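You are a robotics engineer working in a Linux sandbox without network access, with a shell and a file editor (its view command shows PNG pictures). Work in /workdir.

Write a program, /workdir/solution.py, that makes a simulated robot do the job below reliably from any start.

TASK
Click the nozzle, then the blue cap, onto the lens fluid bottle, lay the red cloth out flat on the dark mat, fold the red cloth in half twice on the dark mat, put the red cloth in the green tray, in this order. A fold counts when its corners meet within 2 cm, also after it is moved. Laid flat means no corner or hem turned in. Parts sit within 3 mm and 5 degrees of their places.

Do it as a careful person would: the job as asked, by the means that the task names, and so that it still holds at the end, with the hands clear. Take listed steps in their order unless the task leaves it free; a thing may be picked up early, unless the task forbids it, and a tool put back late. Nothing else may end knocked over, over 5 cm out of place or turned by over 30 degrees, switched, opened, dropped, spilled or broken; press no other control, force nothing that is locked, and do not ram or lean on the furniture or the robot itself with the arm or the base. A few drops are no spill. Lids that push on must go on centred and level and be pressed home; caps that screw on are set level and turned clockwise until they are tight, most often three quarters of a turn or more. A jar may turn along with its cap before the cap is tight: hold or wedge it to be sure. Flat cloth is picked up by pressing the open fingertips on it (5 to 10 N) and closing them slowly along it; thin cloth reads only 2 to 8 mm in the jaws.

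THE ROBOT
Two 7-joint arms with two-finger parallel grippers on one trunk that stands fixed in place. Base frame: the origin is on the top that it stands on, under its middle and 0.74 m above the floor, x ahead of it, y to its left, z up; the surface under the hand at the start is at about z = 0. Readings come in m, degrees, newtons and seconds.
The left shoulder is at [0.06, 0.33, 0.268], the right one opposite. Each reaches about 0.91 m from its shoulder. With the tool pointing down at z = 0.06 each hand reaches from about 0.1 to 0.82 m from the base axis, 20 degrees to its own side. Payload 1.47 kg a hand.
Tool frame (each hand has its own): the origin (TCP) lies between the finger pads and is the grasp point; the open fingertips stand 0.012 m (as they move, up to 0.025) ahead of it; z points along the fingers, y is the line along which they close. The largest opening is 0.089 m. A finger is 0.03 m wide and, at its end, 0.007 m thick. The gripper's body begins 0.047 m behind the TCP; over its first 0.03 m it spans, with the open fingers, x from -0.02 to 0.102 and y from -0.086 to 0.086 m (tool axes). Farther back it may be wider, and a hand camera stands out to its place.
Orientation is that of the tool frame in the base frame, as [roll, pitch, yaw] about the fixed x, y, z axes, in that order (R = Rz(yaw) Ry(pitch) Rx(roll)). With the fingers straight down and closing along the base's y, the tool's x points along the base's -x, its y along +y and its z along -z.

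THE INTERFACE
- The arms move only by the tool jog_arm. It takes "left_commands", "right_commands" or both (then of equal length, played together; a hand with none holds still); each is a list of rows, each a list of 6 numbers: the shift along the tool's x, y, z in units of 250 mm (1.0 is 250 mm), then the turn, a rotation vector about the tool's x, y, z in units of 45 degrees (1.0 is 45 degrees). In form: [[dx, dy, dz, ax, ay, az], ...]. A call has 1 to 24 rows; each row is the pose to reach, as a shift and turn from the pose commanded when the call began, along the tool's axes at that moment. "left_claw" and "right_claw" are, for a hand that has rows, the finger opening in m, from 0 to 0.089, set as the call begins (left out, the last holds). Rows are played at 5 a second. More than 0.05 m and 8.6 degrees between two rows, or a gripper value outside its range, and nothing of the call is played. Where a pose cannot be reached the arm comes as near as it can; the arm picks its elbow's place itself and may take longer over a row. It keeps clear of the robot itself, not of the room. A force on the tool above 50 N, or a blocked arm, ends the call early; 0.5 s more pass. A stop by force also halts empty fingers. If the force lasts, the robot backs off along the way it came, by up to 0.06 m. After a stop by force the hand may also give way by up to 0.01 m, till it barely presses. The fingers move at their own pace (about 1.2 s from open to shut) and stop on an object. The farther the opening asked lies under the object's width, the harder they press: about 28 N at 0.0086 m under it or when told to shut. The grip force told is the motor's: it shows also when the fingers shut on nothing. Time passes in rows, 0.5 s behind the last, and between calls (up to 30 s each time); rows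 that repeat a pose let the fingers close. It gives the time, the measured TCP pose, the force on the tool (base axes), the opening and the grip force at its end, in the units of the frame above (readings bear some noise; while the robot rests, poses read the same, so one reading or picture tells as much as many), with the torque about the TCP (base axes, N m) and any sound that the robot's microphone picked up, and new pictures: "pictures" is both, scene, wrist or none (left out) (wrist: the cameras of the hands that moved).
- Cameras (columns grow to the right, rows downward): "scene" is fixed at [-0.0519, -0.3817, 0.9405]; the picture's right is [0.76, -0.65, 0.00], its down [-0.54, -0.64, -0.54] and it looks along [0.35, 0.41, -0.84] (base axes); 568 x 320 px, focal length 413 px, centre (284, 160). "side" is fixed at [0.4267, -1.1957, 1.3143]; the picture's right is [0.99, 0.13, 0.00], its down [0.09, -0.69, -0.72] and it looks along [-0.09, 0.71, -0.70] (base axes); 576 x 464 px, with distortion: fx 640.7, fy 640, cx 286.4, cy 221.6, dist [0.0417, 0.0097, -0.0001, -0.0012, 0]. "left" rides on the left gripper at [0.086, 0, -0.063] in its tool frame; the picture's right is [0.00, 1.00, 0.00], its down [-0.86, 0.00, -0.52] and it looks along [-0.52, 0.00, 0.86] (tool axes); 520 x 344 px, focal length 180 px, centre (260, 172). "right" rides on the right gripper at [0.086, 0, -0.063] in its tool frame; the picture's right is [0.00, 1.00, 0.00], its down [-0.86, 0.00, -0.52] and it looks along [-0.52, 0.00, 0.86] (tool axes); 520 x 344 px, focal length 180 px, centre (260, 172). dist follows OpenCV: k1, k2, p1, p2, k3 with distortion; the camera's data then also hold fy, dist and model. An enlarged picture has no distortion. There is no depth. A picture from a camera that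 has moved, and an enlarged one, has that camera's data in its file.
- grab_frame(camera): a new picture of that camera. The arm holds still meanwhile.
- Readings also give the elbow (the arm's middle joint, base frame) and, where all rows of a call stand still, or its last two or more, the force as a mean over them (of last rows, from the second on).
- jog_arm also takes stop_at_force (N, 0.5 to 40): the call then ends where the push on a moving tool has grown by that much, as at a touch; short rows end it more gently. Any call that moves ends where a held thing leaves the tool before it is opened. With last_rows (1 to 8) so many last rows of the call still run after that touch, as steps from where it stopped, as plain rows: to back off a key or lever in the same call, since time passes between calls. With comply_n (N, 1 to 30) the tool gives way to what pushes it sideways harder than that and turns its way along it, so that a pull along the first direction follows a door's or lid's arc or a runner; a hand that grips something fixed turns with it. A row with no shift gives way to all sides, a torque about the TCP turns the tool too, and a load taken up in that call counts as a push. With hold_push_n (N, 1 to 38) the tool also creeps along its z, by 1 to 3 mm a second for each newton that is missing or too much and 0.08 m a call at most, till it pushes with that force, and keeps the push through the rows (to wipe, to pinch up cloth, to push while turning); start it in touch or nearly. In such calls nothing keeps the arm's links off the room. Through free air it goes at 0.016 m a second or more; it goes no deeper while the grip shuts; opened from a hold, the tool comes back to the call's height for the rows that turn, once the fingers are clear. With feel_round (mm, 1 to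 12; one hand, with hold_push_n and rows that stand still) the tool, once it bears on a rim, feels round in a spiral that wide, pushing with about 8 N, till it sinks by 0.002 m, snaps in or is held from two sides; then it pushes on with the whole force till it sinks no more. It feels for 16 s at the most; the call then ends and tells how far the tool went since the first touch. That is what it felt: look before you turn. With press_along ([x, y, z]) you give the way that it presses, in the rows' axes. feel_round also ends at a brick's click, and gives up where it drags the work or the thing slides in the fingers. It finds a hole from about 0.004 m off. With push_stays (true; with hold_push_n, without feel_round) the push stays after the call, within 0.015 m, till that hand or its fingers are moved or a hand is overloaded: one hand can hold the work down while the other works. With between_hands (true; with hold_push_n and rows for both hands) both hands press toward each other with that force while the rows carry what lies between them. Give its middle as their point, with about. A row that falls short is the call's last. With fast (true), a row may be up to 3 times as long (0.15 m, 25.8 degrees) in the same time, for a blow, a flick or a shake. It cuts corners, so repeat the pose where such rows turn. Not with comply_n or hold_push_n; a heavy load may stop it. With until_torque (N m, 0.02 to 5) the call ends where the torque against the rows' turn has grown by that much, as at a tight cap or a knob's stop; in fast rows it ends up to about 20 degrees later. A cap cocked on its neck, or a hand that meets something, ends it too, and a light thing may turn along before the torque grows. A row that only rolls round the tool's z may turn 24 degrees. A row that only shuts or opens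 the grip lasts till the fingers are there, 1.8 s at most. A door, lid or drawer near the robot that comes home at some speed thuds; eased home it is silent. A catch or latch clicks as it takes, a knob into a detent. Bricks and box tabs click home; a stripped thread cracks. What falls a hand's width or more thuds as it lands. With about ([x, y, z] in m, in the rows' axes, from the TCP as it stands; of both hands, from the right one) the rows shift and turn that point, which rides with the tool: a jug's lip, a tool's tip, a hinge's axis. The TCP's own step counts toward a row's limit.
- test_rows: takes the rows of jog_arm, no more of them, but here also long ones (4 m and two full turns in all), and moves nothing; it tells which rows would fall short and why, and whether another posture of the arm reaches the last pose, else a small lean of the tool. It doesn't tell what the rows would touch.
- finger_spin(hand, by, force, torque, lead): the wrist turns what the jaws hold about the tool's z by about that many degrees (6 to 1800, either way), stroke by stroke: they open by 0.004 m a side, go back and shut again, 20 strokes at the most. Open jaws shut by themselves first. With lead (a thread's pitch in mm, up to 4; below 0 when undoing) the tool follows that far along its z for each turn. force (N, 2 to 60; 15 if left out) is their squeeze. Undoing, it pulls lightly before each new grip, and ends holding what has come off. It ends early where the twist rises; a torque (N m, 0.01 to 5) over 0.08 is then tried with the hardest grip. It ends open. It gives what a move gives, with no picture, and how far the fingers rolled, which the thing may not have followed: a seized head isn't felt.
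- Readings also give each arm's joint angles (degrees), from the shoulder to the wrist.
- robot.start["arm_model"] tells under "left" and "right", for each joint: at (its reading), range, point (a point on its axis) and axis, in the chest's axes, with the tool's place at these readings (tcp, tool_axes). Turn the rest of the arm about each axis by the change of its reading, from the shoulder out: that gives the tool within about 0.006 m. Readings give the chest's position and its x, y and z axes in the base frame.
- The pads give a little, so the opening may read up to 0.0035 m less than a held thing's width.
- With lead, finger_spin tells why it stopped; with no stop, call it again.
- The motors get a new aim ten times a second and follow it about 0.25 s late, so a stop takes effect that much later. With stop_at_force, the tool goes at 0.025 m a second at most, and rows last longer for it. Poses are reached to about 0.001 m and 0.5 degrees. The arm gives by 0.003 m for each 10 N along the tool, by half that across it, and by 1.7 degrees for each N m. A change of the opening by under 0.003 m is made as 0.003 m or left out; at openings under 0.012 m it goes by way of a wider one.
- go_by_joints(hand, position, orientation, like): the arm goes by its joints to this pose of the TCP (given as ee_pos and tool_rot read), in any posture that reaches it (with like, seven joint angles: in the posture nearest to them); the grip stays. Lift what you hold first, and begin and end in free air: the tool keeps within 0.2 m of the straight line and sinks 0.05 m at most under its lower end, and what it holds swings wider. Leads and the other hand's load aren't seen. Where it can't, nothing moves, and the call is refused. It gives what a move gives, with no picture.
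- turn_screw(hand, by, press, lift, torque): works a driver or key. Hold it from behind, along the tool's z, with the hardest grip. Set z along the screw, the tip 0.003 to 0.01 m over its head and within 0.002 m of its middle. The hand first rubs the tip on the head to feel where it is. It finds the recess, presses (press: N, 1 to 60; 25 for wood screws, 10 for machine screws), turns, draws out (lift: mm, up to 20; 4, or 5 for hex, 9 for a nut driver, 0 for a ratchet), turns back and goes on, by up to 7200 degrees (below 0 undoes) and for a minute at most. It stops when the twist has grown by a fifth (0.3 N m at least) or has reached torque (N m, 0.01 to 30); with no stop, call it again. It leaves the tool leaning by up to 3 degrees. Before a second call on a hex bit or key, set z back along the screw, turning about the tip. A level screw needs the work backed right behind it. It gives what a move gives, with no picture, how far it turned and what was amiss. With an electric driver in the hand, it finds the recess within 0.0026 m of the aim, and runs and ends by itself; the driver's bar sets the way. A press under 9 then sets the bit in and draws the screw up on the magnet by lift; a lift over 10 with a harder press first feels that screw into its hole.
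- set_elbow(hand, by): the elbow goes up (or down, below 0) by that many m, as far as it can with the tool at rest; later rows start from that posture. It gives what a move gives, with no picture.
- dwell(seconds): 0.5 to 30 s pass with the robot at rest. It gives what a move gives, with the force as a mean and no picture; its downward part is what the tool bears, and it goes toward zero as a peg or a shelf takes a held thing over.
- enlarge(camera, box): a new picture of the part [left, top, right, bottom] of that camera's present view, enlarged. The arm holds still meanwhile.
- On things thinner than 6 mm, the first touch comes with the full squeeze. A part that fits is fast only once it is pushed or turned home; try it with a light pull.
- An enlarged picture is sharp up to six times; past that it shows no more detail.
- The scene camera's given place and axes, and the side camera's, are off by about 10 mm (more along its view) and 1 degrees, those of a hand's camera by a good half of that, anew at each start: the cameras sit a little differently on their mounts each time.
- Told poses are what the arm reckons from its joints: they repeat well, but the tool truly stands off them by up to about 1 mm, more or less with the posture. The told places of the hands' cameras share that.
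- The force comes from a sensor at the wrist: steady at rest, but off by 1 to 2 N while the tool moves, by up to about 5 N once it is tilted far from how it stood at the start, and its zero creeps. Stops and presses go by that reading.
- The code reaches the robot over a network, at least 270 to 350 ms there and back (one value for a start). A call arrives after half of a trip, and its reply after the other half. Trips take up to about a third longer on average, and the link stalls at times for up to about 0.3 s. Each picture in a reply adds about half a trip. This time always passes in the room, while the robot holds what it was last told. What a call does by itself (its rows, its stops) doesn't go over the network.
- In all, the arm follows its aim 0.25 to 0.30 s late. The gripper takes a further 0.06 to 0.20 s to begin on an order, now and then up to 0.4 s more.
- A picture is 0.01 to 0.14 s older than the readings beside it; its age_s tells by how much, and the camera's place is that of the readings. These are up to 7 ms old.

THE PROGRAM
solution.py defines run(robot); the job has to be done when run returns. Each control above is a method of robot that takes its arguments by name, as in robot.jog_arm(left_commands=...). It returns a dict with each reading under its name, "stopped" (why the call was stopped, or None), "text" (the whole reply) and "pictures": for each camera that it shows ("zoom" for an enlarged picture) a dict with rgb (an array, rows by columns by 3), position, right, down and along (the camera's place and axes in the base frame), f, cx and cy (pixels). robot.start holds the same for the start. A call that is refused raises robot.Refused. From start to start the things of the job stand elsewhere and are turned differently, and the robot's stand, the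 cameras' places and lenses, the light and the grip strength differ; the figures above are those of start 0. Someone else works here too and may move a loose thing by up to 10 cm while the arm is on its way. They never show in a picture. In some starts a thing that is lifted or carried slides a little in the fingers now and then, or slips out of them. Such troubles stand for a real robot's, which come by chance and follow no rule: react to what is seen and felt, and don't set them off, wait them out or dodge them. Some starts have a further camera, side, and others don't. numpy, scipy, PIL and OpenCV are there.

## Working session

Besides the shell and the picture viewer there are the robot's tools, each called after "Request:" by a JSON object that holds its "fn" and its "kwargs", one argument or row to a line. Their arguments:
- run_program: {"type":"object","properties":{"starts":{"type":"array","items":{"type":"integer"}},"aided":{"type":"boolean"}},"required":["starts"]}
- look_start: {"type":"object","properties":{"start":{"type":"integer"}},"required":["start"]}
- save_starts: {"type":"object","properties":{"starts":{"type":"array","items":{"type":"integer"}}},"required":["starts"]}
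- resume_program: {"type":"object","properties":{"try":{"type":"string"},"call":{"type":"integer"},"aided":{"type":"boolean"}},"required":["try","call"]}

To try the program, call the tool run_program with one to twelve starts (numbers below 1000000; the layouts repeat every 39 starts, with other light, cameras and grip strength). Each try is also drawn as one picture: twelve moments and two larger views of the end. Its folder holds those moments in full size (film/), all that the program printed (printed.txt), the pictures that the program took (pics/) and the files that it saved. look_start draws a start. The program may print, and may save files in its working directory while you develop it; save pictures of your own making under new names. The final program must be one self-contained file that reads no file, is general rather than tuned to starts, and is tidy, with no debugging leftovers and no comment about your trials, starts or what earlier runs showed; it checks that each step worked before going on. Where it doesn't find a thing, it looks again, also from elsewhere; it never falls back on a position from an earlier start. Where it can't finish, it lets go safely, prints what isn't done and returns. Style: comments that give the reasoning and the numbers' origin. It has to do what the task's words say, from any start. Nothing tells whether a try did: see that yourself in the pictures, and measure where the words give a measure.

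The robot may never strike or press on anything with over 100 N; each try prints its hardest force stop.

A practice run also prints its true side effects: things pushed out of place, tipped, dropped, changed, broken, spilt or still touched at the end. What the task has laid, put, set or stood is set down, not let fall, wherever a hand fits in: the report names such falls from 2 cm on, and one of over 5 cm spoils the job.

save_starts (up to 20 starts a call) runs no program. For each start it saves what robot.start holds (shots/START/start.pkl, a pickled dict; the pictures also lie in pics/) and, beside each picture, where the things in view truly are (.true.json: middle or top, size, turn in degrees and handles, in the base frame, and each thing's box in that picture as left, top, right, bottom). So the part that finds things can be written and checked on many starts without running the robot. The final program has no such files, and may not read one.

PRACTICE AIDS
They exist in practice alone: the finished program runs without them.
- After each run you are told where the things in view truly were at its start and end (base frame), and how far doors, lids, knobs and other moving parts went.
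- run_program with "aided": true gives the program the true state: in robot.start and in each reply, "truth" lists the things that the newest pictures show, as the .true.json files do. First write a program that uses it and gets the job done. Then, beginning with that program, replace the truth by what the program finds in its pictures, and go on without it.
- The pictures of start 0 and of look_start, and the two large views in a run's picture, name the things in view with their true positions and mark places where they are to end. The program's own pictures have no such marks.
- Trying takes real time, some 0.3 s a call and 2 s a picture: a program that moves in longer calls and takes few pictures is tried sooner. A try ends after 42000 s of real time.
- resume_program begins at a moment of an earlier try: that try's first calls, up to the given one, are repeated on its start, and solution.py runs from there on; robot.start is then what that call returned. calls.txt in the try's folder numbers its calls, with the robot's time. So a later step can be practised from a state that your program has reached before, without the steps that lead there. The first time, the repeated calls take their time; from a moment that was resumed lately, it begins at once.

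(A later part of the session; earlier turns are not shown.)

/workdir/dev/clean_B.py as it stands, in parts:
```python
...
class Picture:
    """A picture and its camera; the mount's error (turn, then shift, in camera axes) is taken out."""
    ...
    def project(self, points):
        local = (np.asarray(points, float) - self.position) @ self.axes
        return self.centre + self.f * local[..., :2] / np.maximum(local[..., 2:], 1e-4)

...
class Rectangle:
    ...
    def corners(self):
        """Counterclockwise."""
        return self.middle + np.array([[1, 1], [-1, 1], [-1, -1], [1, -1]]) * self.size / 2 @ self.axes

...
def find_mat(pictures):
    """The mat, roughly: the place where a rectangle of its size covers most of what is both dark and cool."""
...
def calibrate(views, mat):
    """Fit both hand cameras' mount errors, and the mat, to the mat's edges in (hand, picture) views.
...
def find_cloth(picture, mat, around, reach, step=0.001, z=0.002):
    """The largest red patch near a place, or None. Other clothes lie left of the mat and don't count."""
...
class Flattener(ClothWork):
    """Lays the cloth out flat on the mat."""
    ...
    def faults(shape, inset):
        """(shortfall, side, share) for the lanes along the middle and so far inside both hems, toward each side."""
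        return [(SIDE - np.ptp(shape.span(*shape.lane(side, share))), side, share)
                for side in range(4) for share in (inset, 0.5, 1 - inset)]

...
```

```bash
cd /workdir; cat > tools/clean.py <<'E'
import sys,json,glob,os; sys.path.insert(0,'/workdir')
import numpy as np, cv2, solution as S
from PIL import Image
def load(f):
    d=json.load(open(f[:-4]+'.json')); d['rgb']=np.array(Image.open(f).convert('RGB')); return d
def pics(run):
    return sorted(glob.glob(f'/workdir/runs/{run}/pics/*.png'),key=lambda f:int(os.path.basename(f).split('_')[0]))
def calib(run):
    fs=[f for f in pics(run) if not os.path.basename(f).startswith('000')][:6]
    views=[(os.path.basename(f)[:-4].split('_')[1],load(f)) for f in fs]
    mat=S.find_mat([S.Picture(d) for _,d in views])
    return S.calibrate(views,mat)
def shapes(run,lo=0,hi=10**9):
    mounts,mat,err=calib(run); fs=pics(run)
    for a,b in zip(fs,fs[1:]):
        n=int(os.path.basename(b).split('_')[0])
        if b.endswith('zoom.png') and a.endswith('left.png') and lo<=n<=hi:
            s=S.find_cloth(S.Picture(load(a),mounts['left']),mat,mat.middle,0.4,0.002)
            if s is None: continue
            p=S.Picture(load(b),mounts['left'])
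            s=S.find_cloth(p,mat,s.middle,0.26)
            if s is not None: yield n,s,p,mat
if __name__=='__main__':
    tiles=[]
    for run in sys.argv[1:]:
        print(run)
        for n,s,p,mat in shapes(run):
            if s.area<0.85*S.SIDE**2: print(n,'area %.2f'%(s.area/S.SIDE**2)); continue
            f=max(S.Flattener.faults(s,0.02))[0]
            print(n,'area %.3f'%(s.area/S.SIDE**2),'miss',(1000*s.missing).round(),'ang',s.angles.round(),'fault %.0f'%(1000*f),'diag',(1000*s.diagonals).round(),'hems',(1000*s.hems).round(),'EAR' if s.ears.any() else '')
            if s.ears.any():
                k=np.argmax(s.missing*s.ears); u,v=p.project(np.array([[*s.corners[k],0.002]]))[0]
                c=cv2.getRectSubPix(p.rgb.astype(np.uint8),(110,110),(float(u),float(v)))
                c=cv2.resize(c,(220,220),interpolation=cv2.INTER_CUBIC); cv2.putText(c,f'{run[-3:]}:{n} {1000*s.missing[k]:.0f}',(2,14),0,0.5,(255,255,0),1); tiles.append(c)
    while len(tiles)%8: tiles.append(tiles[0]*0)
    Image.fromarray(np.vstack([np.hstack(tiles[i:i+8]) for i in range(0,len(tiles),8)])).save('/workdir/views/s.png')
E
time python3 tools/clean.py 118_start227 118_start233
```

```text
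118_start227
200 area 0.56
227 area 0.917 miss [7. 2. 8. 2.] ang [104.  96. 110.  89.] fault 54 diag [367. 406.] hems [284. 296. 228. 287.] 
255 area 0.965 miss [ 4.  2. 16.  2.] ang [ 92.  96. 113.  97.] fault 33 diag [388. 404.] hems [290. 294. 255. 282.] 
271 area 0.980 miss [ 3.  2. 11.  7.] ang [ 93.  97. 129.  96.] fault 17 diag [393. 407.] hems [288. 291. 266. 287.] EAR
286 area 0.989 miss [ 2.  2. 14.  7.] ang [ 94.  96. 129.  97.] fault 20 diag [396. 408.] hems [289. 295. 266. 286.] EAR
303 area 0.982 miss [ 1.  2. 19.  7.] ang [ 94.  95. 127.  93.] fault 28 diag [384. 410.] hems [288. 284. 262. 289.] EAR
318 area 1.012 miss [-0.  0. 13.  5.] ang [ 95.  99. 123.  96.] fault 16 diag [410. 403.] hems [291. 294. 273. 292.] EAR
337 area 0.879 miss [-1. 10. 38.  8.] ang [ 94. 100. 135. 105.] fault 117 diag [328. 396.] hems [288. 230. 237. 281.] EAR
352 area 0.84
378 area 0.905 miss [ 4. -2.  1. 17.] ang [100.  97.  98. 121.] fault 43 diag [398. 369.] hems [242. 295. 280. 269.] EAR
395 area 0.912 miss [ 3. -3.  0. 14.] ang [100.  93.  99. 126.] fault 42 diag [399. 377.] hems [245. 293. 268. 289.] EAR
416 area 0.903 miss [ 4. -5.  5. 18.] ang [102.  89.  98. 127.] fault 62 diag [402. 363.] hems [244. 296. 275. 268.] EAR
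433 area 0.870 miss [ 3. -2.  3.  8.] ang [101.  96. 100. 118.] fault 42 diag [382. 379.] hems [245. 286. 280. 266.] EAR
450 area 0.878 miss [ 3. -7.  4.  8.] ang [101.  85.  98. 120.] fault 43 diag [385. 380.] hems [245. 284. 286. 269.] EAR
471 area 0.80
487 area 0.77
514 area 0.82
540 area 0.78
565 area 0.76
591 area 0.65
617 area 0.71
643 area 0.39
661 area 0.39
689 area 0.53
715 area 0.77
738 area 0.84
762 area 0.79
788 area 0.79
813 area 0.896 miss [15.  4.  7. 12.] ang [129. 126.  84.  94.] fault 40 diag [379. 375.] hems [256. 273. 255. 281.] EAR
830 area 0.921 miss [9. 5. 6. 2.] ang [119. 124.  86.  70.] fault 27 diag [386. 396.] hems [261. 271. 279. 294.] EAR
846 area 0.914 miss [33. 10.  5.  2.] ang [123. 110.  86.  75.] fault 82 diag [356. 403.] hems [248. 273. 281. 275.] EAR
860 area 0.897 miss [12.  6. -2. -3.] ang [125. 113.  89.  77.] fault 32 diag [401. 376.] hems [265. 274. 273. 287.] EAR
877 area 0.82
891 area 0.80
917 area 0.80
943 area 0.84
969 area 0.875 miss [ 8.  6. 37. 11.] ang [121.  75. 122. 102.] fault 74 diag [338. 402.] hems [262. 288. 235. 264.] EAR
984 area 0.874 miss [ 8.  8. 42.  9.] ang [124.  66. 130. 107.] fault 78 diag [340. 404.] hems [264. 300. 226. 265.] EAR
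1001 area 0.949 miss [ 7.  7. 40.  2.] ang [120.  70. 125.  87.] fault 65 diag [358. 414.] hems [273. 300. 231. 288.] EAR
1017 area 0.71
1032 area 0.897 miss [10.  3. 38.  1.] ang [116.  70. 122.  83.] fault 68 diag [360. 388.] hems [268. 283. 227. 280.] EAR
1049 area 0.868 miss [39.  6. 35. -1.] ang [108.  70. 128.  85.] fault 93 diag [321. 389.] hems [240. 268. 237. 262.] EAR
1064 area 0.875 miss [34.  3. 36. -2.] ang [105.  71. 126.  82.] fault 81 diag [334. 391.] hems [240. 288. 226. 270.] EAR
1080 area 0.71
1095 area 0.907 miss [ 1.  3. 45.  1.] ang [104.  70. 136.  94.] fault 69 diag [366. 385.] hems [273. 280. 226. 284.] EAR
1120 area 0.872 miss [ 3.  6.  2. 44.] ang [101. 105.  97. 128.] fault 88 diag [381. 356.] hems [277. 265. 269. 231.] EAR
1136 area 0.871 miss [ 4.  5.  2. 42.] ang [101. 105. 100. 137.] fault 96 diag [380. 349.] hems [279. 262. 223. 271.] EAR
1157 area 0.73
1175 area 0.84
1200 area 0.906 miss [ 9.  0. 39. -1.] ang [ 92.  89. 131. 111.] fault 64 diag [361. 392.] hems [268. 293. 219. 284.] EAR
118_start233
196 area 0.59
223 area 0.992 miss [6. 8. 6. 4.] ang [105. 106.  95.  94.] fault 10 diag [398. 402.] hems [285. 287. 275. 285.] 
241 area 1.010 miss [5. 8. 3. 4.] ang [104. 106.  97.  96.] fault 8 diag [405. 404.] hems [283. 286. 292. 283.] 
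259 area 1.019 miss [5. 6. 0. 3.] ang [104. 102.  94.  93.] fault 5 diag [405. 410.] hems [283. 290. 292. 288.] 
262 area 1.020 miss [4. 6. 1. 3.] ang [103.  97. 101.  97.] fault 5 diag [406. 410.] hems [283. 290. 291. 289.] 
291 area 0.52
341 area 0.29
358 area 0.30
375 area 0.29
378 area 0.29
434 area 0.33
461 area 0.47
528 area 0.53
554 area 0.63
582 area 0.60
608 area 0.84
633 area 0.972 miss [ 5. 11.  4. 12.] ang [109.  96. 100.  93.] fault 43 diag [408. 379.] hems [270. 290. 266. 286.] 
650 area 0.999 miss [ 6.  2.  1. 13.] ang [109.  92.  99.  89.] fault 16 diag [410. 394.] hems [287. 290. 267. 292.] 
666 area 0.995 miss [ 3.  3. 13.  9.] ang [110.  92. 103. 110.] fault 20 diag [398. 399.] hems [284. 293. 276. 273.] 
681 area 0.977 miss [5. 9. 3. 4.] ang [110.  89.  97. 112.] fault 17 diag [408. 391.] hems [291. 290. 277. 272.] 
697 area 0.980 miss [5. 7. 2. 4.] ang [105.  91.  98. 105.] fault 12 diag [410. 390.] hems [294. 284. 275. 280.] 
712 area 0.967 miss [1. 7. 7. 8.] ang [103.  96.  99. 125.] fault 18 diag [414. 380.] hems [288. 285. 283. 267.] EAR
728 area 0.992 miss [3. 6. 4. 9.] ang [106.  97.  98. 113.] fault 10 diag [413. 391.] hems [289. 283. 272. 295.] 
742 area 1.003 miss [3. 6. 4. 8.] ang [106.  95.  99. 121.] fault 4 diag [413. 395.] hems [291. 284. 278. 290.] EAR
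763 area 0.980 miss [ 3.  6.  5. 10.] ang [105.  95. 104. 127.] fault 16 diag [412. 383.] hems [293. 285. 264. 283.] EAR
779 area 1.020 miss [ 0.  3.  2. 13.] ang [106.  94. 103. 128.] fault 7 diag [408. 406.] hems [291. 292. 274. 293.] EAR
800 area 0.862 miss [  6.   3.   5. 110.] ang [108.  87. 104. 160.] fault 159 diag [406. 304.] hems [291. 289. 227. 223.] EAR
816 area 0.78
841 area 0.922 miss [13.  8. -1.  5.] ang [127. 103.  86. 100.] fault 40 diag [373. 392.] hems [257. 285. 274. 267.] EAR
858 area 0.932 miss [10.  5. -1.  5.] ang [125. 105.  85.  99.] fault 33 diag [382. 393.] hems [247. 285. 273. 289.] EAR
874 area 0.956 miss [12. 10. -0.  6.] ang [127. 104.  91. 103.] fault 41 diag [375. 400.] hems [264. 284. 288. 262.] EAR
888 area 1.014 miss [13.  5.  1.  2.] ang [129. 104.  90.  99.] fault 15 diag [406. 402.] hems [283. 287. 296. 277.] EAR
905 area 0.888 miss [102.  12.   3.  12.] ang [172. 103.  90. 106.] fault 158 diag [317. 399.] hems [268. 284. 291. 187.] EAR
920 area 0.78
947 area 1.008 miss [ 4. 15.  3. 11.] ang [101. 131.  97. 100.] fault 25 diag [409. 389.] hems [285. 272. 288. 283.] EAR
962 area 1.008 miss [ 3. 11.  3. 10.] ang [101. 120.  98. 100.] fault 22 diag [410. 393.] hems [275. 291. 285. 285.] EAR
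982 area 0.972 miss [ 9. 17.  5.  9.] ang [100. 124.  95. 101.] fault 36 diag [410. 368.] hems [259. 273. 284. 287.] EAR
999 area 1.016 miss [ 3. 10. -1.  5.] ang [101. 124.  93. 103.] fault 10 diag [408. 401.] hems [274. 288. 291. 292.] EAR
1015 area 0.897 miss [  5. 101.   4.   4.] ang [103. 172.  90.  95.] fault 142 diag [408. 314.] hems [230. 233. 289. 290.] EAR
1031 area 0.870 miss [17. 40. 17. -4.] ang [104. 167.  93.  91.] fault 143 diag [398. 319.] hems [228. 230. 284. 288.] EAR
1064 area 0.894 miss [ 3.  3. 14.  6.] ang [116. 101. 113. 103.] fault 50 diag [360. 398.] hems [237. 279. 280. 278.] 
1090 area 0.858 miss [ 1.  3.  9. 10.] ang [ 98. 102. 104. 110.] fault 50 diag [382. 361.] hems [285. 233. 277. 252.] 
1105 area 0.865 miss [ 1.  3.  5. 12.] ang [ 97.  99.  92. 111.] fault 54 diag [388. 363.] hems [292. 234. 281. 252.] 
1121 area 0.865 miss [1. 2. 6. 9.] ang [ 95. 101.  90. 108.] fault 47 diag [392. 361.] hems [288. 242. 284. 249.] 
1137 area 0.84
1152 area 0.84
1177 area 0.892 miss [-5.  5.  6.  4.] ang [ 91.  95.  97. 101.] fault 33 diag [389. 385.] hems [275. 288. 284. 249.] 
1193 area 0.922 miss [-4. 10.  1. 10.] ang [101.  98.  97. 100.] fault 39 diag [376. 396.] hems [272. 289. 283. 250.] 
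1210 area 0.924 miss [-5. 10.  4.  5.] ang [98. 96. 95. 94.] fault 36 diag [376. 402.] hems [274. 291. 289. 250.] 
1226 area 0.921 miss [37. 10.  5.  4.] ang [103.  96.  98.  96.] fault 227 diag [381. 402.] hems [279. 293. 284. 253.] 
1242 area 0.917 miss [-4.  5.  3.  4.] ang [87. 96. 98. 98.] fault 32 diag [384. 399.] hems [283. 290. 282. 254.] 
real	0m8.376s
user	0m8.358s
sys	0m0.407s
```

View /workdir/views/s.png

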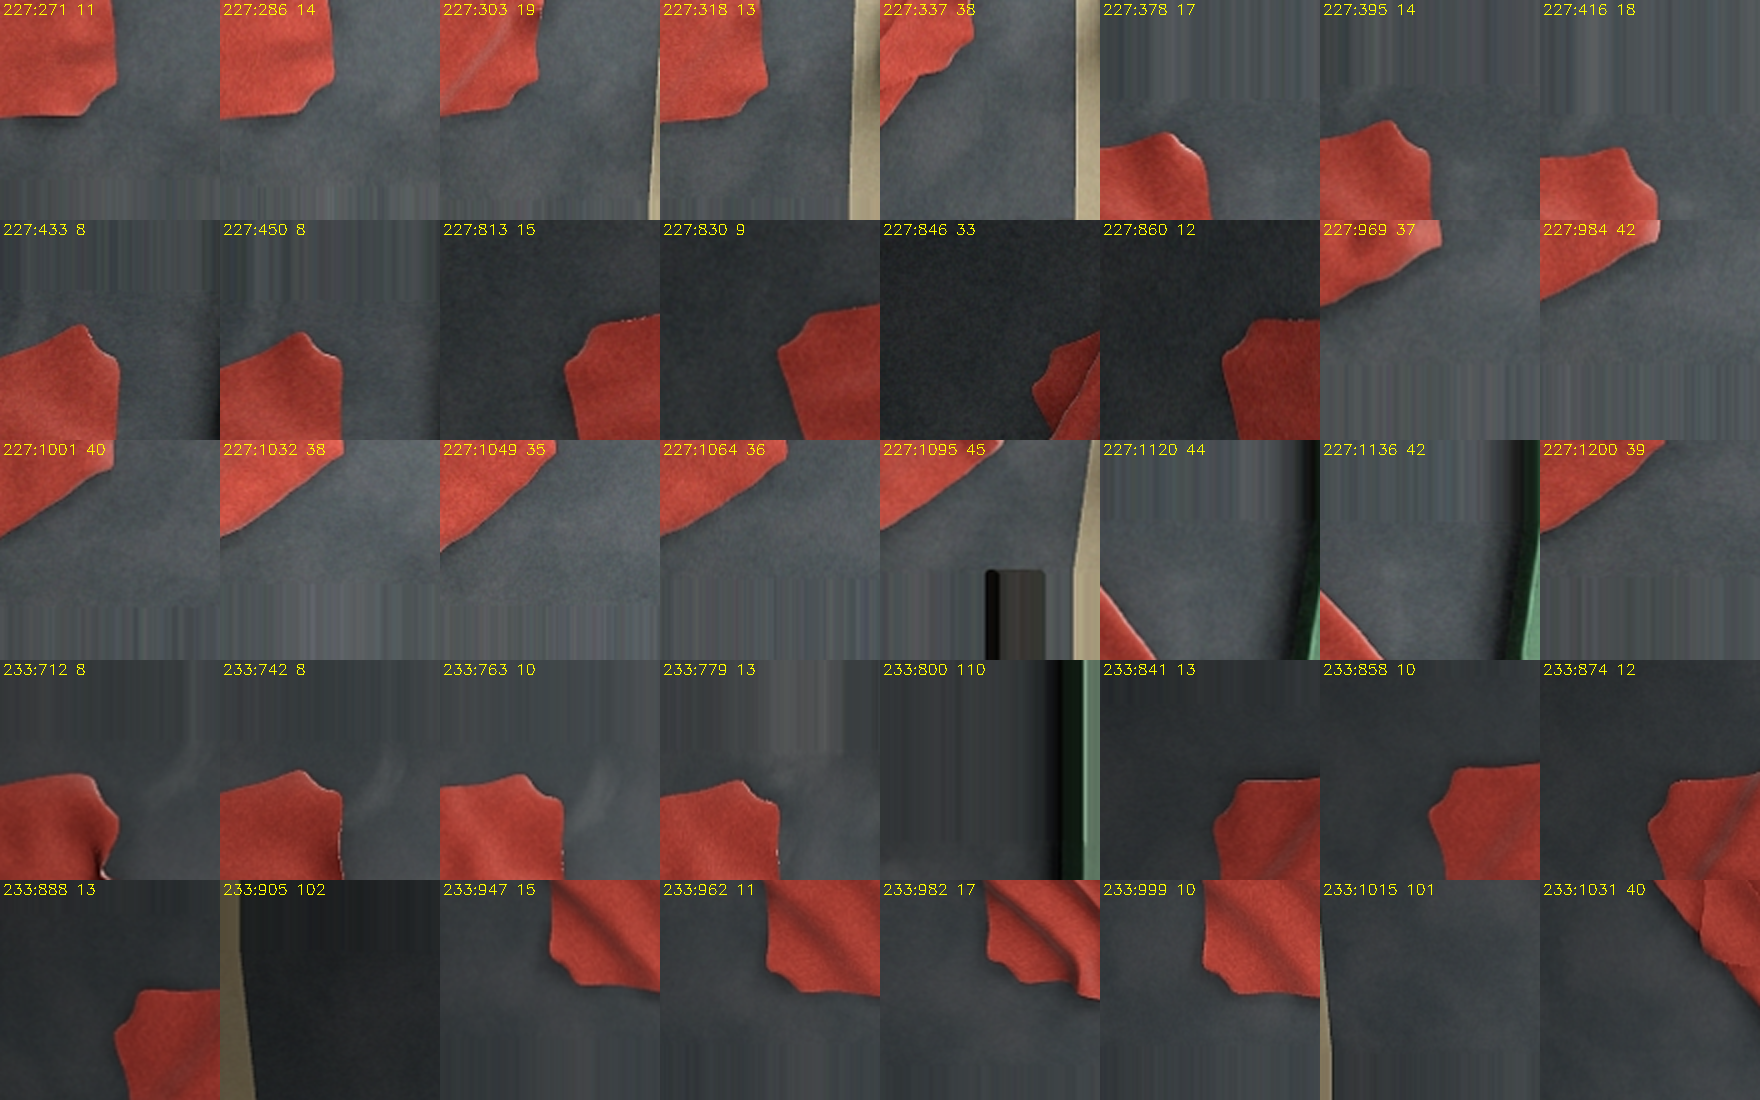

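```bash
cd /workdir; cat tools/flow.py; for r in 104 105 106 107 108 109 110 117; do python3 tools/flow.py $r 2>/dev/null | cut -c1-700; done | grep -i -E "over|TURN| O|E[0-9]" | head -50; sed -n 262,302p dev/flatten.py
```

```text
import sys,glob,re
for d in sorted(glob.glob(f'/workdir/runs/{sys.argv[1]}*'),key=lambda d:(len(d),d)):
    o=[]
    for l in open(d+'/log.txt'):
        w=l.split()
        if not w: continue
        if w[0]=='LOOK': o.append('|%.0f'%(100*(float(w[w.index('open')+1]) or float(w[w.index('area')+1])*.96)))
        elif w[0]=='PAIR': o.append('p'+w[1][0]+w[2][0]+('o' if w[-1]=='True' else ''))
        elif w[0]=='SWEEP': o.append('x' if float(w[2])<0 else 'sw')
        elif w[0]=='PINCH': o.append('('+' '.join('%.0f'%(float(x)*1e4) for x in re.findall(r"t', ([0-9.]+)",l))+')')
        elif w[0]=='TAUT': o.append('t'+w[1][2:4])
        elif w[0]=='PICK' and w[1] in('first','deep'): o.append(w[2])
        elif w[0]=='PICK' and w[1]=='pre': o.append('P' if w[2]=='1' else 'L')
        elif w[0]=='WAY': o.append('+' if w[1]=='1' else '-')
        elif w[0]=='FETCH': o.append('F')
        elif w[0]=='SLIDE': o.append('sl')
        elif w[0]=='EXC': o.append('EXC')
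        elif w[0]=='STAGE': o.append('<'+w[1][0].upper()+(w[3]+'!'*(w[4]=='False') if len(w)>4 else '')+'>')
    print(d.split('start')[1]+':',re.sub(r'(x ){2,}','xx ',' '.join(o)))
            for flip, lean in itertools.product((0, 180), (0, 12)):
                # Hands that stand close have to lean away from each other.
                pose = astride(hand, xy, ridge + flip, heading(ridge) * lean * np.sign(heading(ridge) @ toward))
                if self.grip_room({hand: pose}) > 0.002 and not self.on_rim(pose):
                    yield rank / 200 + flip / 90000 + np.linalg.norm(pose.lean) / 1500, pose

    def ways_to_hang(self, shape, left, right, turn_over):
        """Workable ways (score, grips, path, direction of the lay) for these tips in these hands."""
        line = unit(left.xy - right.xy)
        if abs(wrap(90 - azimuth(line))) > 115:
            return
        stances = itertools.product(self.stances(shape, "left", left, -line), self.stances(shape, "right", right, line))
        grips = ((a + b, dict(zip(HANDS, poses))) for (a, b), poses in
                 sorted((tuple(zip(*pair)) for pair in stances), key=lambda pair: sum(pair[0])))
        for cost, poses in itertools.islice((grip for grip in grips if self.grip_room(grip[1]) > 0.002), 6):
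            # Drawn on the way that it already trails, the cloth keeps the same face up.
            middle, turn = midpoint(poses), wrap(90 - bearing(poses))
            way = 1 if ((middle - shape.middle) @ heading(-turn) > -0.02) != turn_over else -1
            hang = np.array([0.225 if way > 0 else self.room.mat.middle[0] + 0.19, self.place[1]])
            # Off the mat the cloth goes up first, to pass over the bottle.
            shares = np.linspace(0, 1, 7) ** (1 if self.room.mat.outside(shape.middle) < 0 else 2.2)
            slack = np.clip(width(poses) - 0.2, 0, 0.02)
            path = [carried(upright(poses), middle + (hang - middle) * t, z, turn * t, -slack)
                    for t, z in zip(shares, (0.14, 0.25, 0.36, 0.38, 0.38, 0.38, 0.38))]
            # Near the end of its range a wrist stops turning along, and the cloth twists instead.
            twist = 0.0
            for step, share in zip(path, shares):
                for hand, limits in (("left", (-150, 140)), ("right", (-105, 190))):
                    free, middle_yaw = step[hand].yaw, arm_azimuth(hand, step[hand].xy)
                    yaw = free + (np.clip(free, *limits) - free) * min(1, 3 * share)
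                    step[hand].yaw = np.clip(yaw, middle_yaw - 163, middle_yaw + 163)
                    twist = max(twist, abs(step[hand].yaw - free))
            steps = [poses] + [eased(step) for step in path]
            halfway = [{hand: a[hand].toward(b[hand], 0.5) for hand in HANDS} for a, b in zip(steps, steps[1:])]
            room = min(self.path_room(path), *(self.room.margin(step) + 0.005 for step in halfway))
            if room > 0.002:
                room = min(room, 0.01) + min(self.path_room(self.lay_path(path[-1], way, self.place[1])[-1:]), 0) / 2
                yield room + way / 300 - (abs(turn) + 10 * twist) / 30000 - cost, poses, path, way

    def lay_path(self, poses, way, y):
        """Steps that draw the hanging cloth down; the last is where the hands end after letting go.
```

```bash
cd /workdir; cat dev/assemble.py
```

```text
def leaning(point, yaw, lean, in_tool=(0, 0, 0.021)):
    """The pose, its fingers leant toward the camera's side, that brings a point of the tool to `point`.

    The usual point lies between the pads, 4 mm behind the fingertips.
    """
    pose = Pose(point, point[2], yaw, heading(yaw) * lean)
    p = pose.p - pose.R @ in_tool
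    return pose.but(xy=p, z=p[2])


class Assembler:
    """Clicks the nozzle and the cap onto the bottle, with the right hand."""

    HAND = "right"
    LEANS = (0, -10, 10, -16, 16, -22, -28)     # close to its shoulder the arm can't point straight down
    FLATTEST = 68                               # leant further, the wrist would meet the table
    JAWS = 0.045                                # leaves 9 mm to each side of a part
    # Heights of a part's foot on the bottle: where it first bears, and where it sits once it has clicked.
    BEARS, SEAT = {NOZZLE: 0.073, CAP: 0.080}, {NOZZLE: 0.066, CAP: 0.078}

    def __init__(self, bench):
        self.bench, self.room = bench, bench.room
        self.bottle, self.loose = BOTTLE, [NOZZLE, CAP]
        self.axes = {part.name: UP for part in (BOTTLE, NOZZLE, CAP)}
        self.heap, self.snaps, self.blocked = np.zeros((0, 4)), 0, []

    def zoom(self, picture, part, foot, spare):
        """An enlarged picture of the place of a part."""
        reach = part.radius + spare
        box = np.asarray(foot) + list(itertools.product((-reach, reach), (-reach, reach), (0, part.height)))
        return self.bench.close_up(self.HAND, picture, box, 0)

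    def recognise(self, part, picture, xy):
        """Look closely for a part near xy; if it is there, note its place and its axis."""
        if not picture.shows(picture.project((*xy, 0)), 10):
            return False
        close = self.zoom(picture, part, (*xy, 0), 0.018)
        sight = part.find(close, xy, 0.012)
        saw(self, part, "find", close, sight)  #DEV
        # The white bottle shows less of an edge than the small parts, in glare or against its own shadow.
        if sight.share < (0.8 if part in self.loose else 0.58):
            return False
        axis, waist = sight.axis, sight.foot + part.rim / 2 * sight.axis
        if part is CAP:
            # Its outline is the same either way round; only an end that faces the camera tells.
            facing = axis @ unit(close.position - waist)
            if abs(facing) > 0.35:
                axis = axis * np.sign(facing) * (-1 if part.is_open(close, waist, axis * np.sign(facing)) else 1)
            elif axis @ self.axes[part.name] < 0:
                axis = -axis
        self.room.things[part.name], self.axes[part.name] = waist[:2], axis
        return True

    def locate(self, part):
        """Find a part from high over the table, from one viewpoint after another."""
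        last = [self.room.things[part.name]] if part.name in self.room.things else []
        views = [xy + (0.04, 0.02) for xy in last] + [(0.27, -0.1), (0.19, -0.17), (0.2, 0.06), (0.42, -0.2),
                                                      (0.3, -0.33), (0.42, 0.1), (0.35, 0.25), (0.27, -0.1)]
        for count, xy in enumerate(views):
            picture = self.bench.look(self.HAND, xy, 0.36, arm_azimuth(self.HAND, xy) - 15 * (count % 3))
            for spot in ([] if count else last) + spot_part(picture, part, self.room.mat)[:3]:
                if self.recognise(part, picture, spot):
                    return self.note_cloth(picture, spot)
        raise Failed(f"the {part.name} is nowhere in sight")

    def note_cloth(self, picture, around):
        """Cover the crumpled cloth near a place with balls; it lies up to 55 mm high."""
        shape, balls = find_cloth(picture, self.room.mat, around, 0.2, 0.003, 0.015), []
        if shape is not None:
            for xy in shape.plan.place(np.argwhere(shape.mask[::3, ::3])[:, ::-1] * 3):
                radius = np.clip(shape.depth(xy), 0.002, 0.028)
                balls.append([*xy, radius, radius])
        self.heap = np.reshape(balls, (-1, 4))

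    def clearance(self, pose, spared):
        """The least room that the arm has at this pose and over it, with all but one part in its way."""
        things = [self.room.rim(), self.heap]
        for part in [self.bottle, *self.loose]:
            if part is not spared:
                things.append(post(self.room.things[part.name], part.height, part.radius))
        pads = np.array(list(itertools.product((-0.008, 0.008), np.array([-1, 1]) * (self.JAWS / 2 + 0.005), (0.016, 0.0, -0.02))))
        fingers = np.c_[pose.p + pads @ pose.R.T, 0.008 + 0.2 * (0.016 - pads[:, 2])]
        return min(self.room.arm_room(self.HAND, pose), self.room.arm_room(self.HAND, pose.but(z=0.16)),
                   gap(np.vstack([fingers, body(self.HAND, pose)[1:]]), np.vstack(things)))

    def stance(self, point, lean, spared, turns=range(-150, 151, 10), **how):
        """(room, pose) for the turn of the wrist that leaves the most room at a point."""
        poses = [leaning(point, arm_azimuth(self.HAND, point) + turn, lean, **how) for turn in turns]
        rooms = [min(self.clearance(pose, spared), 0.02) - abs(turn) / 20000
                 - 0.01 * sum(dist(pose.xy, bad.xy) < 0.03 and abs(pose.yaw - bad.yaw) < 25 for bad in self.blocked)
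                 for pose, turn in zip(poses, turns)]
        return max(rooms), poses[int(np.argmax(rooms))]

    def plan(self, part):
        """Poses for the part's place on the table and on the bottle; their lean is the same, so it stays upright."""
        options = []
        for lean in self.LEANS:
            # The fingertips stay 5 to 8 mm over the part's foot, clear of what it goes onto.
            z = (0.009 if part is NOZZLE else 0.012) + abs(lean) / 8000
            (a, grip), (b, seat) = (self.stance((*self.room.things[thing.name], foot + z), lean, thing)
                                    for thing, foot in ((part, 0), (self.bottle, self.BEARS[part])))
            options.append((min(a, b, 0.006) - abs(lean) / 10000, grip, seat))
            if options[-1][0] > 0.005:
                break
        room, grip, seat = max(options, key=lambda option: option[0])
        LOG("PLAN %.3f" % room, grip.p, round(grip.yaw), grip.lean, seat.p, round(seat.yaw))  #DEV
        return grip, seat

    def centre_on(self, part, pose, z):
        """Hover over a part until it is seen twice at the same place; returns the pose shifted onto it, or None.

        The camera then stands alike to every part, so what error its mount still has cancels out.
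        """
        axis = self.axes[part.name]
        for count in range(4):
            known = self.room.things[part.name]
            self.bench.move({self.HAND: pose.but(z=z)}, speed=0.15, rest=2)
            if not self.recognise(part, self.bench.picture(self.HAND), known) or self.axes[part.name] @ axis < 0.96:
                return None
            shift = self.room.things[part.name] - known
            pose = pose.but(xy=pose.xy + shift)
            if count and np.linalg.norm(shift) < 0.0015:
                return pose
        return None

    def settle(self, pose):
        """Go to a pose, and take out the millimetre by which the arm may miss it."""
        bench = self.bench
        if bench.move({self.HAND: pose}, speed=0.1, rest=2, stop_at_force=8):
            bench.shift([self.HAND], pose.xy - bench.measured(self.HAND).xy, rest=1)
            return True
        self.blocked.append(pose)
        return False

    def holds(self, part):
        return abs(self.bench.opening(self.HAND) - 2 * part.radius + 0.001) < 0.004

    def let_go(self):
        self.bench.stay([self.HAND], claw=self.JAWS)
        self.bench.move({self.HAND: self.bench.aim[self.HAND].but(z=0.165)}, speed=0.12)

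    def grasp(self, part, grip):
        """Close the jaws on a part on the table; returns the pose in which that was done, or None."""
        self.bench.go(self.HAND, grip.but(z=CLEAR))
        self.bench.stay([self.HAND], claw=self.JAWS)
        centred = self.centre_on(part, grip, 0.13)
        if centred is None:
            # Something may hide the part from this side; the next try looks from another.
            self.blocked += [grip.but(yaw=grip.yaw + turn) for turn in (-45, 0, 45)]
        elif self.settle(centred):
            self.bench.stay([self.HAND], claw=0.0)
            if self.holds(part):
                return centred
        return self.let_go()

    def put_down(self, pose):
        """Carry what is held over to this pose, lower it till it touches, and let go."""
        bench = self.bench
        bench.move({self.HAND: [bench.aim[self.HAND].but(z=0.16), pose.but(z=0.16)]}, speed=0.15)
        if bench.move({self.HAND: pose.but(z=pose.z + 0.012)}, stop_at_force=6):
            bench.move({self.HAND: pose.but(z=pose.z - 0.01)}, speed=0.008, stop_at_force=3)
        self.let_go()

    def stand_up(self, part):
        """Take a fallen part across its axis, tip it toward upright, and set it down on the empty mat. True if taken.

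        The hand can tip it by some 95 degrees, and within 35 of upright it drops onto its foot. So a cap
        that is upside down is first laid on its side, and a part in a tight place is only moved.
        """
        xy, axis = self.room.things[part.name], self.axes[part.name]
        tilt = np.degrees(np.arccos(axis[2]))
        needed, options = 90 if tilt > 170 else tilt, []
        for way in range(0, 360, 30) if tilt > 170 else (0, 180):
            for lean in range(-25, 26, 5):
                # The lower corner of the fingertips comes to 2 mm over the table.
                z = 0.002 + 0.0035 + (0.011 + 0.008 * (lean < 0)) * np.sin(np.radians(abs(lean)))
                grip = leaning((*xy, max(z, 0.009)), wrist_yaw(self.HAND, xy, azimuth(axis) + way), lean, (-0.004, 0, 0.0215))
                turn = min(needed, self.FLATTEST - lean)
                turn = turn if needed - turn < 35 and (way == 0 or tilt > 170) else 0
                options.append((min(self.clearance(grip, part), 0.002) + (turn - abs(lean) / 2) / 20000, grip, lean + turn, turn))
        room, grip, lean, turn = max(options, key=lambda option: option[0])
        # Leant this far, the hand has to point across the arm's way, or the wrist would sink to the table.
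        places = self.room.mat.middle + list(itertools.product((0.06, 0.0), (-0.15, -0.08, 0)))
        spare, down = max((self.stance((*place, 0.012), lean, part, (-110, -90, -70, 70, 90, 110)) for place in places),
                          key=lambda option: option[0])
        LOG("STAND", round(tilt), room, grip.p, round(grip.yaw), lean, turn, spare, down.p, round(down.yaw))  #DEV
        if self.grasp(part, grip) is None:
            return False
        over = down.but(z=0.16, lean=(0, 0))
        self.bench.move({self.HAND: [grip.but(z=0.16), within_reach(self.HAND, over)]}, speed=0.15)
        if self.holds(part):
            self.put_down(down)
            self.room.things[part.name] = (down.p + down.R @ (0, 0, 0.021))[:2]
            self.axes[part.name] = down.R @ grip.R.T @ axis
        check(self, "stood")  #DEV
        self.bench.move({self.HAND: within_reach(self.HAND, self.bench.aim[self.HAND].but(z=CLEAR, lean=(0, 0)))})
        return True

    def held_at(self, part, foot_in_tool, depths=(0,)):
        """Where in the tool's frame the camera sees the held part's foot."""
        pose = self.bench.measured(self.HAND)
        expected = pose.p + pose.R @ foot_in_tool
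        close = self.zoom(self.bench.picture(self.HAND), part, expected, 0.008)
        ray = unit(expected - close.position)
        sight = max((part.match(close, expected + ray * depth, 0.008) for depth in depths), key=lambda sight: sight.score)
        saw(self, part, "held", close, sight)  #DEV
        return pose.R.T @ (sight.foot - pose.p)

    def bear_on(self, pose, slack):
        """Lower the hand till it meets something; returns how far over the pose's height that is."""
        bench = self.bench
        if self.settle(pose.but(z=pose.z + 0.02)):
            aim = bench.aim[self.HAND]
            # The touch alone makes the arm sag outward by 0.7 mm.
            aim = aim.but(xy=aim.xy - 0.0007 * heading(arm_azimuth(self.HAND, aim.xy)))
            bench.move({self.HAND: aim.but(z=pose.z - slack)}, speed=0.012, stop_at_force=3)
            bench.aim[self.HAND] = aim.but(z=bench.aim[self.HAND].z)
        return bench.aim[self.HAND].z - pose.z

    def push(self, most, travel):
        """Push straight down in small steps, till a snap, a force or a travel is reached; then ease off.

        Under load the arm sags outward by 0.17 mm a newton, which would tip the part and drag the bottle.
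        So each step aims inward by what is to come, and by what the last one has shown.
        """
        bench, hand, step = self.bench, self.HAND, 0.0012
        first, aim, snaps = bench.measured(hand), bench.aim[hand], bench.snaps
        unloaded, zero, progress = aim, bench.force(hand), []
        for _ in range(40):
            now, force = bench.measured(hand), bench.force(hand) - zero
            # Each step brings its travel or 2 N more; if four bring neither, the arm is at the end of a joint.
            progress.append((first.z - now.z) / step + force[2] / 2)
            stalled = len(progress) > 5 and progress[-1] < progress[-5] + 1
            if bench.snaps > snaps or force[2] > most or now.z < first.z - travel or stalled:
                break
            # Sideways it gives by half as much.
            sag = now.xy - 0.00015 * force[:2] - first.xy
            aim = aim.but(xy=aim.xy - sag - heading(arm_azimuth(hand, aim.xy)) * 0.5 * step, z=aim.z - step)
            if not bench.play({hand: [aim]}):
                break
        lowest = bench.measured(hand).z
        bench.play({hand: [unloaded.but(z=lowest + 0.0003)] * 2})
        bench.aim[hand] = bench.measured(hand)
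        return lowest

    def put_on(self, part, grip, seat):
        """Take the part from the table and push it onto the bottle. True if it was left there."""
        grip = self.grasp(part, grip)
        if grip is None:
            return False
        # The jaws have centred the part between them, so where it is seen sideways is the camera's error.
        # That near, its error in depth shows too.
        seen = self.held_at(part, grip.R.T @ ((*self.room.things[part.name], 0) - grip.p), np.arange(-2, 3) * 0.003)
        high = seat.z + 0.05
        self.bench.move({self.HAND: [grip.but(z=high), seat.but(z=high)]}, speed=0.15)
        drop(self, part)  #DEV
        seat = self.centre_on(self.bottle, seat, high) if self.holds(part) else None
        if seat is not None and dist(self.held_at(part, seen), seen) < 0.0015:
            over = self.bear_on(seat.but(xy=seat.xy - seat.R[:2, 1] * seen[1]), 0.006)
            check(self, "bears %.4f" % over)  #DEV
            if self.holds(part) and -0.005 < over < 0.008:
                # Beyond some 25 N the part slides in the pads.
                self.push(22, over + 0.009)
                check(self, "pushed")  #DEV
                self.let_go()
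                return True
        if self.holds(part):
            self.put_down(grip)
        else:
            self.let_go()
        return False

    def press_home(self, part):
        """Feel how far over its seat the part is; unless it has clicked home, press harder than any click needs.

        On the nozzle the fingertips stand to both sides of the spout's step; on the cap they are shut.
        """
        bench, hand, xy = self.bench, self.HAND, self.room.things["bottle"]
        stances = ((*self.stance((*xy, self.BEARS[NOZZLE] + 0.009), lean, self.bottle), lean) for lean in self.LEANS)
        _, pose, lean = max(stances, key=lambda stance: min(stance[0], 0.006) - abs(stance[2]) / 10000)
        # A leaning hand presses with the lower corner of its fingertips.
        pose = leaning((*xy, self.SEAT[part] + part.profile[2, 0]), pose.yaw, lean, (-0.013 * np.sign(lean), 0, FINGERTIP))
        bench.move({hand: pose.but(z=0.165)}, speed=0.15, claw=self.JAWS)
        pose = self.centre_on(self.bottle.carrying(part, self.SEAT[part]), pose, 0.165)
        if pose is None:
            return None
        bench.stay([hand], claw=0.021 if part is NOZZLE else 0.0)
        over = self.bear_on(pose, 0.004)
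        check(self, "top %.4f" % over)  #DEV
        if -0.0025 < over < 0.015 and (over > 0.0015 or bench.snaps == self.snaps):
            if part is NOZZLE:
                # Nearer to the step, the fingertips can't slide off the skirt's edge.
                bench.stay([hand], claw=0.0165)
            over = self.push(39, over + 0.003) + 0.0007 - pose.z
            check(self, "pressed %.4f" % over)  #DEV
        self.let_go()
        return over

    def take_off(self, part, grip, seat):
        """Lift a jammed part off the bottle and put it back on the table. True if it came off."""
        bench, hand = self.bench, self.HAND
        seat = seat.but(xy=self.room.things["bottle"] - seat.R[:2, 2] * 0.021)
        bench.move({hand: seat.but(z=0.165)}, speed=0.15, rest=3)
        unloaded = bench.force(hand)[2]
        if self.settle(seat):
            bench.stay([hand], claw=0.0)
            bench.shift([hand], up=0.016, speed=0.03, rest=3)
            LOG("TAKEOFF", bench.force(hand)[2] - unloaded)  #DEV
            # The full bottle weighs about 1 N, a small part next to nothing.
            if self.holds(part) and bench.force(hand)[2] > unloaded - 0.5:
                self.put_down(grip)
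                return True
            bench.shift([hand], up=-0.018, speed=0.008, stop_at_force=3)
        self.let_go()
        return False

    def secure(self, part, grip, seat):
        """Press the part till it has clicked and sits at its height. False if it is not on the bottle any more."""
        for count in range(1, 10):
            over = self.press_home(part)
            if over is None:
                self.locate(self.bottle)
            elif over < -0.0025:
                return False
            elif over < 0.0025 and (self.bench.snaps > self.snaps or count >= 3):
                # Pressed three times with more than any click needs, it has clicked unheard.
                return True
            if count % 3 == 0 and (over is None or self.take_off(part, grip, seat)):
                return False
        raise Failed(f"the {part.name} is stuck on the bottle short of its seat")

    def fit(self, part):
        """Click one part onto the bottle."""
        for _ in range(20):
            for thing in (self.bottle, *self.loose[::-1]):
                self.locate(thing)
            if self.axes[part.name][2] < 0.9:
                # The view from near by may correct how the part lies, which asks for another grip.
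                any(self.axes[part.name][2] > 0.9 or self.stand_up(part) for _ in range(3))
                continue
            self.snaps = self.bench.snaps
            poses = self.plan(part)
            if self.put_on(part, *poses) and self.secure(part, *poses):
                self.bottle = self.bottle.carrying(part, self.SEAT[part])
                self.loose.remove(part)
                del self.room.things[part.name]
                return
        raise Failed(f"the {part.name} would not click onto the bottle")
```

```bash
cd /workdir; for r in 09 10 110 117; do python3 - $r <<'E'
import sys,glob,re,os
for d in sorted(glob.glob(f'/workdir/runs/{sys.argv[1]}*')):
    if not os.path.exists(d+'/log.txt'): continue
    o=[]
    for l in open(d+'/log.txt'):
        w=l.split()
        if not w: continue
        if w[0]=='LOOK':
            try: o.append('|%.0f'%(100*float(w[w.index('area')+1])))
            except: o.append('|?')
        elif w[0]=='PAIR': o.append('p'+('OVER' if w[-1]=='True' else ''))
        elif w[0]=='SWEEP' and float(w[2])>0: o.append('s')
        elif w[0]=='SMOOTH' and float(w[2])>0: o.append('m')
        elif w[0]=='LIFT': o.append('L'+w[-2]+'.'+w[-1])
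        elif w[0]=='FETCH': o.append('F')
        elif w[0]=='FAULTS':
            m=re.search(r'angles \[([^\]]*)',l)
            if m and max(map(float,m[1].split()))>116: o.append('e')
        elif w[0]=='FOLD1': o.append('<FOLD>')
    s=''.join(o)
    if 'OVER' in s or 'L1' in s or 'L9' in s: print(d.split('/')[-1]+':',s)
E
done; grep -n -A12 '^LOOK' runs/117_start93/log.txt | head -5
```

```text
090_start30: |23pp|39p|57p|68p|89es|90ep|94es|94epOVER|88es|90p|91s|99s|99s|101<FOLD>|52|31|31
090_start31: |28p|28p|39p|37p|54p|48p|78p|98es|98s|97epOVER|88es|88ep|85em|91
091_start12: |32p|30p|38p|68p|92p|100s|99p|98s|99p|97es|96epOVER|78es|78ep|99s|69p|98s|97s|96
109_start113: |32p|66p|81ep|99es|100epOVER|84es|85p|100s|103<FOLD>|53|27|31|31F|48p|66p|99es|99s|99s|101<FOLD>|52|28|28|28|28|27
109_start30: |23p|48p|78ep|97s|99s|99s|99ep|100s|101es|102epOVER|90es|91p|100s|101s|104<FOLD>|53|28|28|28|28|28|28|28
109_start50: |32p|57p|46p|78p|89p|100s|99es|100epOVER|86p|97m|102s|101s|99s|94ep|95es|101epOVER|85es|86ep|101s|103<FOLD>|53|30|30|30|29|29|30|30
109_start53: |32p|49p|92p|92s|91s|96s|96s|95p|90m|90s|97s|96s|96pOVER|80ep|92s|98s|99s|102<FOLD>|52|27|27|28
110_start28: |33p|57p|96s|100s|101s|103mm|102p|95m|95s|86p|94s|95s|94s|94s|92pOVER|90p|94s|95m|96s|96s|95p|98s|99
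110_start34: |30p|45p|69p|95s|98s|100p|87es|94es|96epOVER|90p|100s|102s|104s|103<FOLD>|52|29|29|29F|35
110_start71: |32p|60p|98es|100epOVER|91p|100s|103mm|103<FOLD>|53|32|32F|40p|47p|90ep|88p|94s|97s|98es|98epOVER|88
117_start80: |29pp|50p|87p|88es|87em|89em|89em|89m|89s|88ep|86s|88es|87s|89s|89s|88s|89pOVER|75p|90s|91s|89p|99es|100e<FOLD>|52|28|28|27|27
117_start93: |32p|57p|81ep|80s|86s|87s|97s|98s|99s|101p|98s|102s|102es|100eL20.0|98s|100eL24.1|81s|102p|97es|98eL23.0|85s|96es|96eL28.0pOVER|87es|88p|98s|102s|105s|105<FOLD>|54|27|28|28|28
117_start97: |32p|45p|50p|91p|100es|101es|101eL9.0|98s|101eL15.1|89|89p|98es|99s|101s|100s|103s|102<FOLD>|52|28|28|27|28|28|28|28F|47p|57p|96es|98eL33.0|81s|99
16:LOOK 1 flat call 20 t 38.0 area 0.323 open 0.31 top 0.052 sides [235. 191. 235. 191.] miss [24. 29. 89. 33.] d [70, 147, 198, 219, 203, 159] [(3, 95), (None, 76), (0, 117), (None, 173), (None, 172), (None, 91), (2, 91), (None, 118)] hems [205.  35. 230. 182.]
17-PAIR 3 h 0.17 worth 3.53 over False
18-  #21 go_by_joints t41.5 real28 {'hand': 'right'} | r n0 [0.3867, -0.3848, 0.1998] F[-0.2, -0.2, 0.2] w0.0889 g0.1 J[-17, -15, 5, 136, 4, 71, 11] 
19-  #22 go_by_joints t45.0 real30 {'hand': 'left'} | l n0 [0.1587, -0.0789, 0.1978] F[0.0, 0.0, 0.0] w0.0889 g0.0 J[73, -7, 3, 130, 0, 57, 56] 
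20-  #23 go_by_joints t47.0 real31 {'hand': 'left'} | l n0 [0.2009, -0.2493, 0.1975] F[0.0, -0.6, -0.4] w0.0889 g0.0 J[118, 17, -44, 115, 30, 32, 34] 
```

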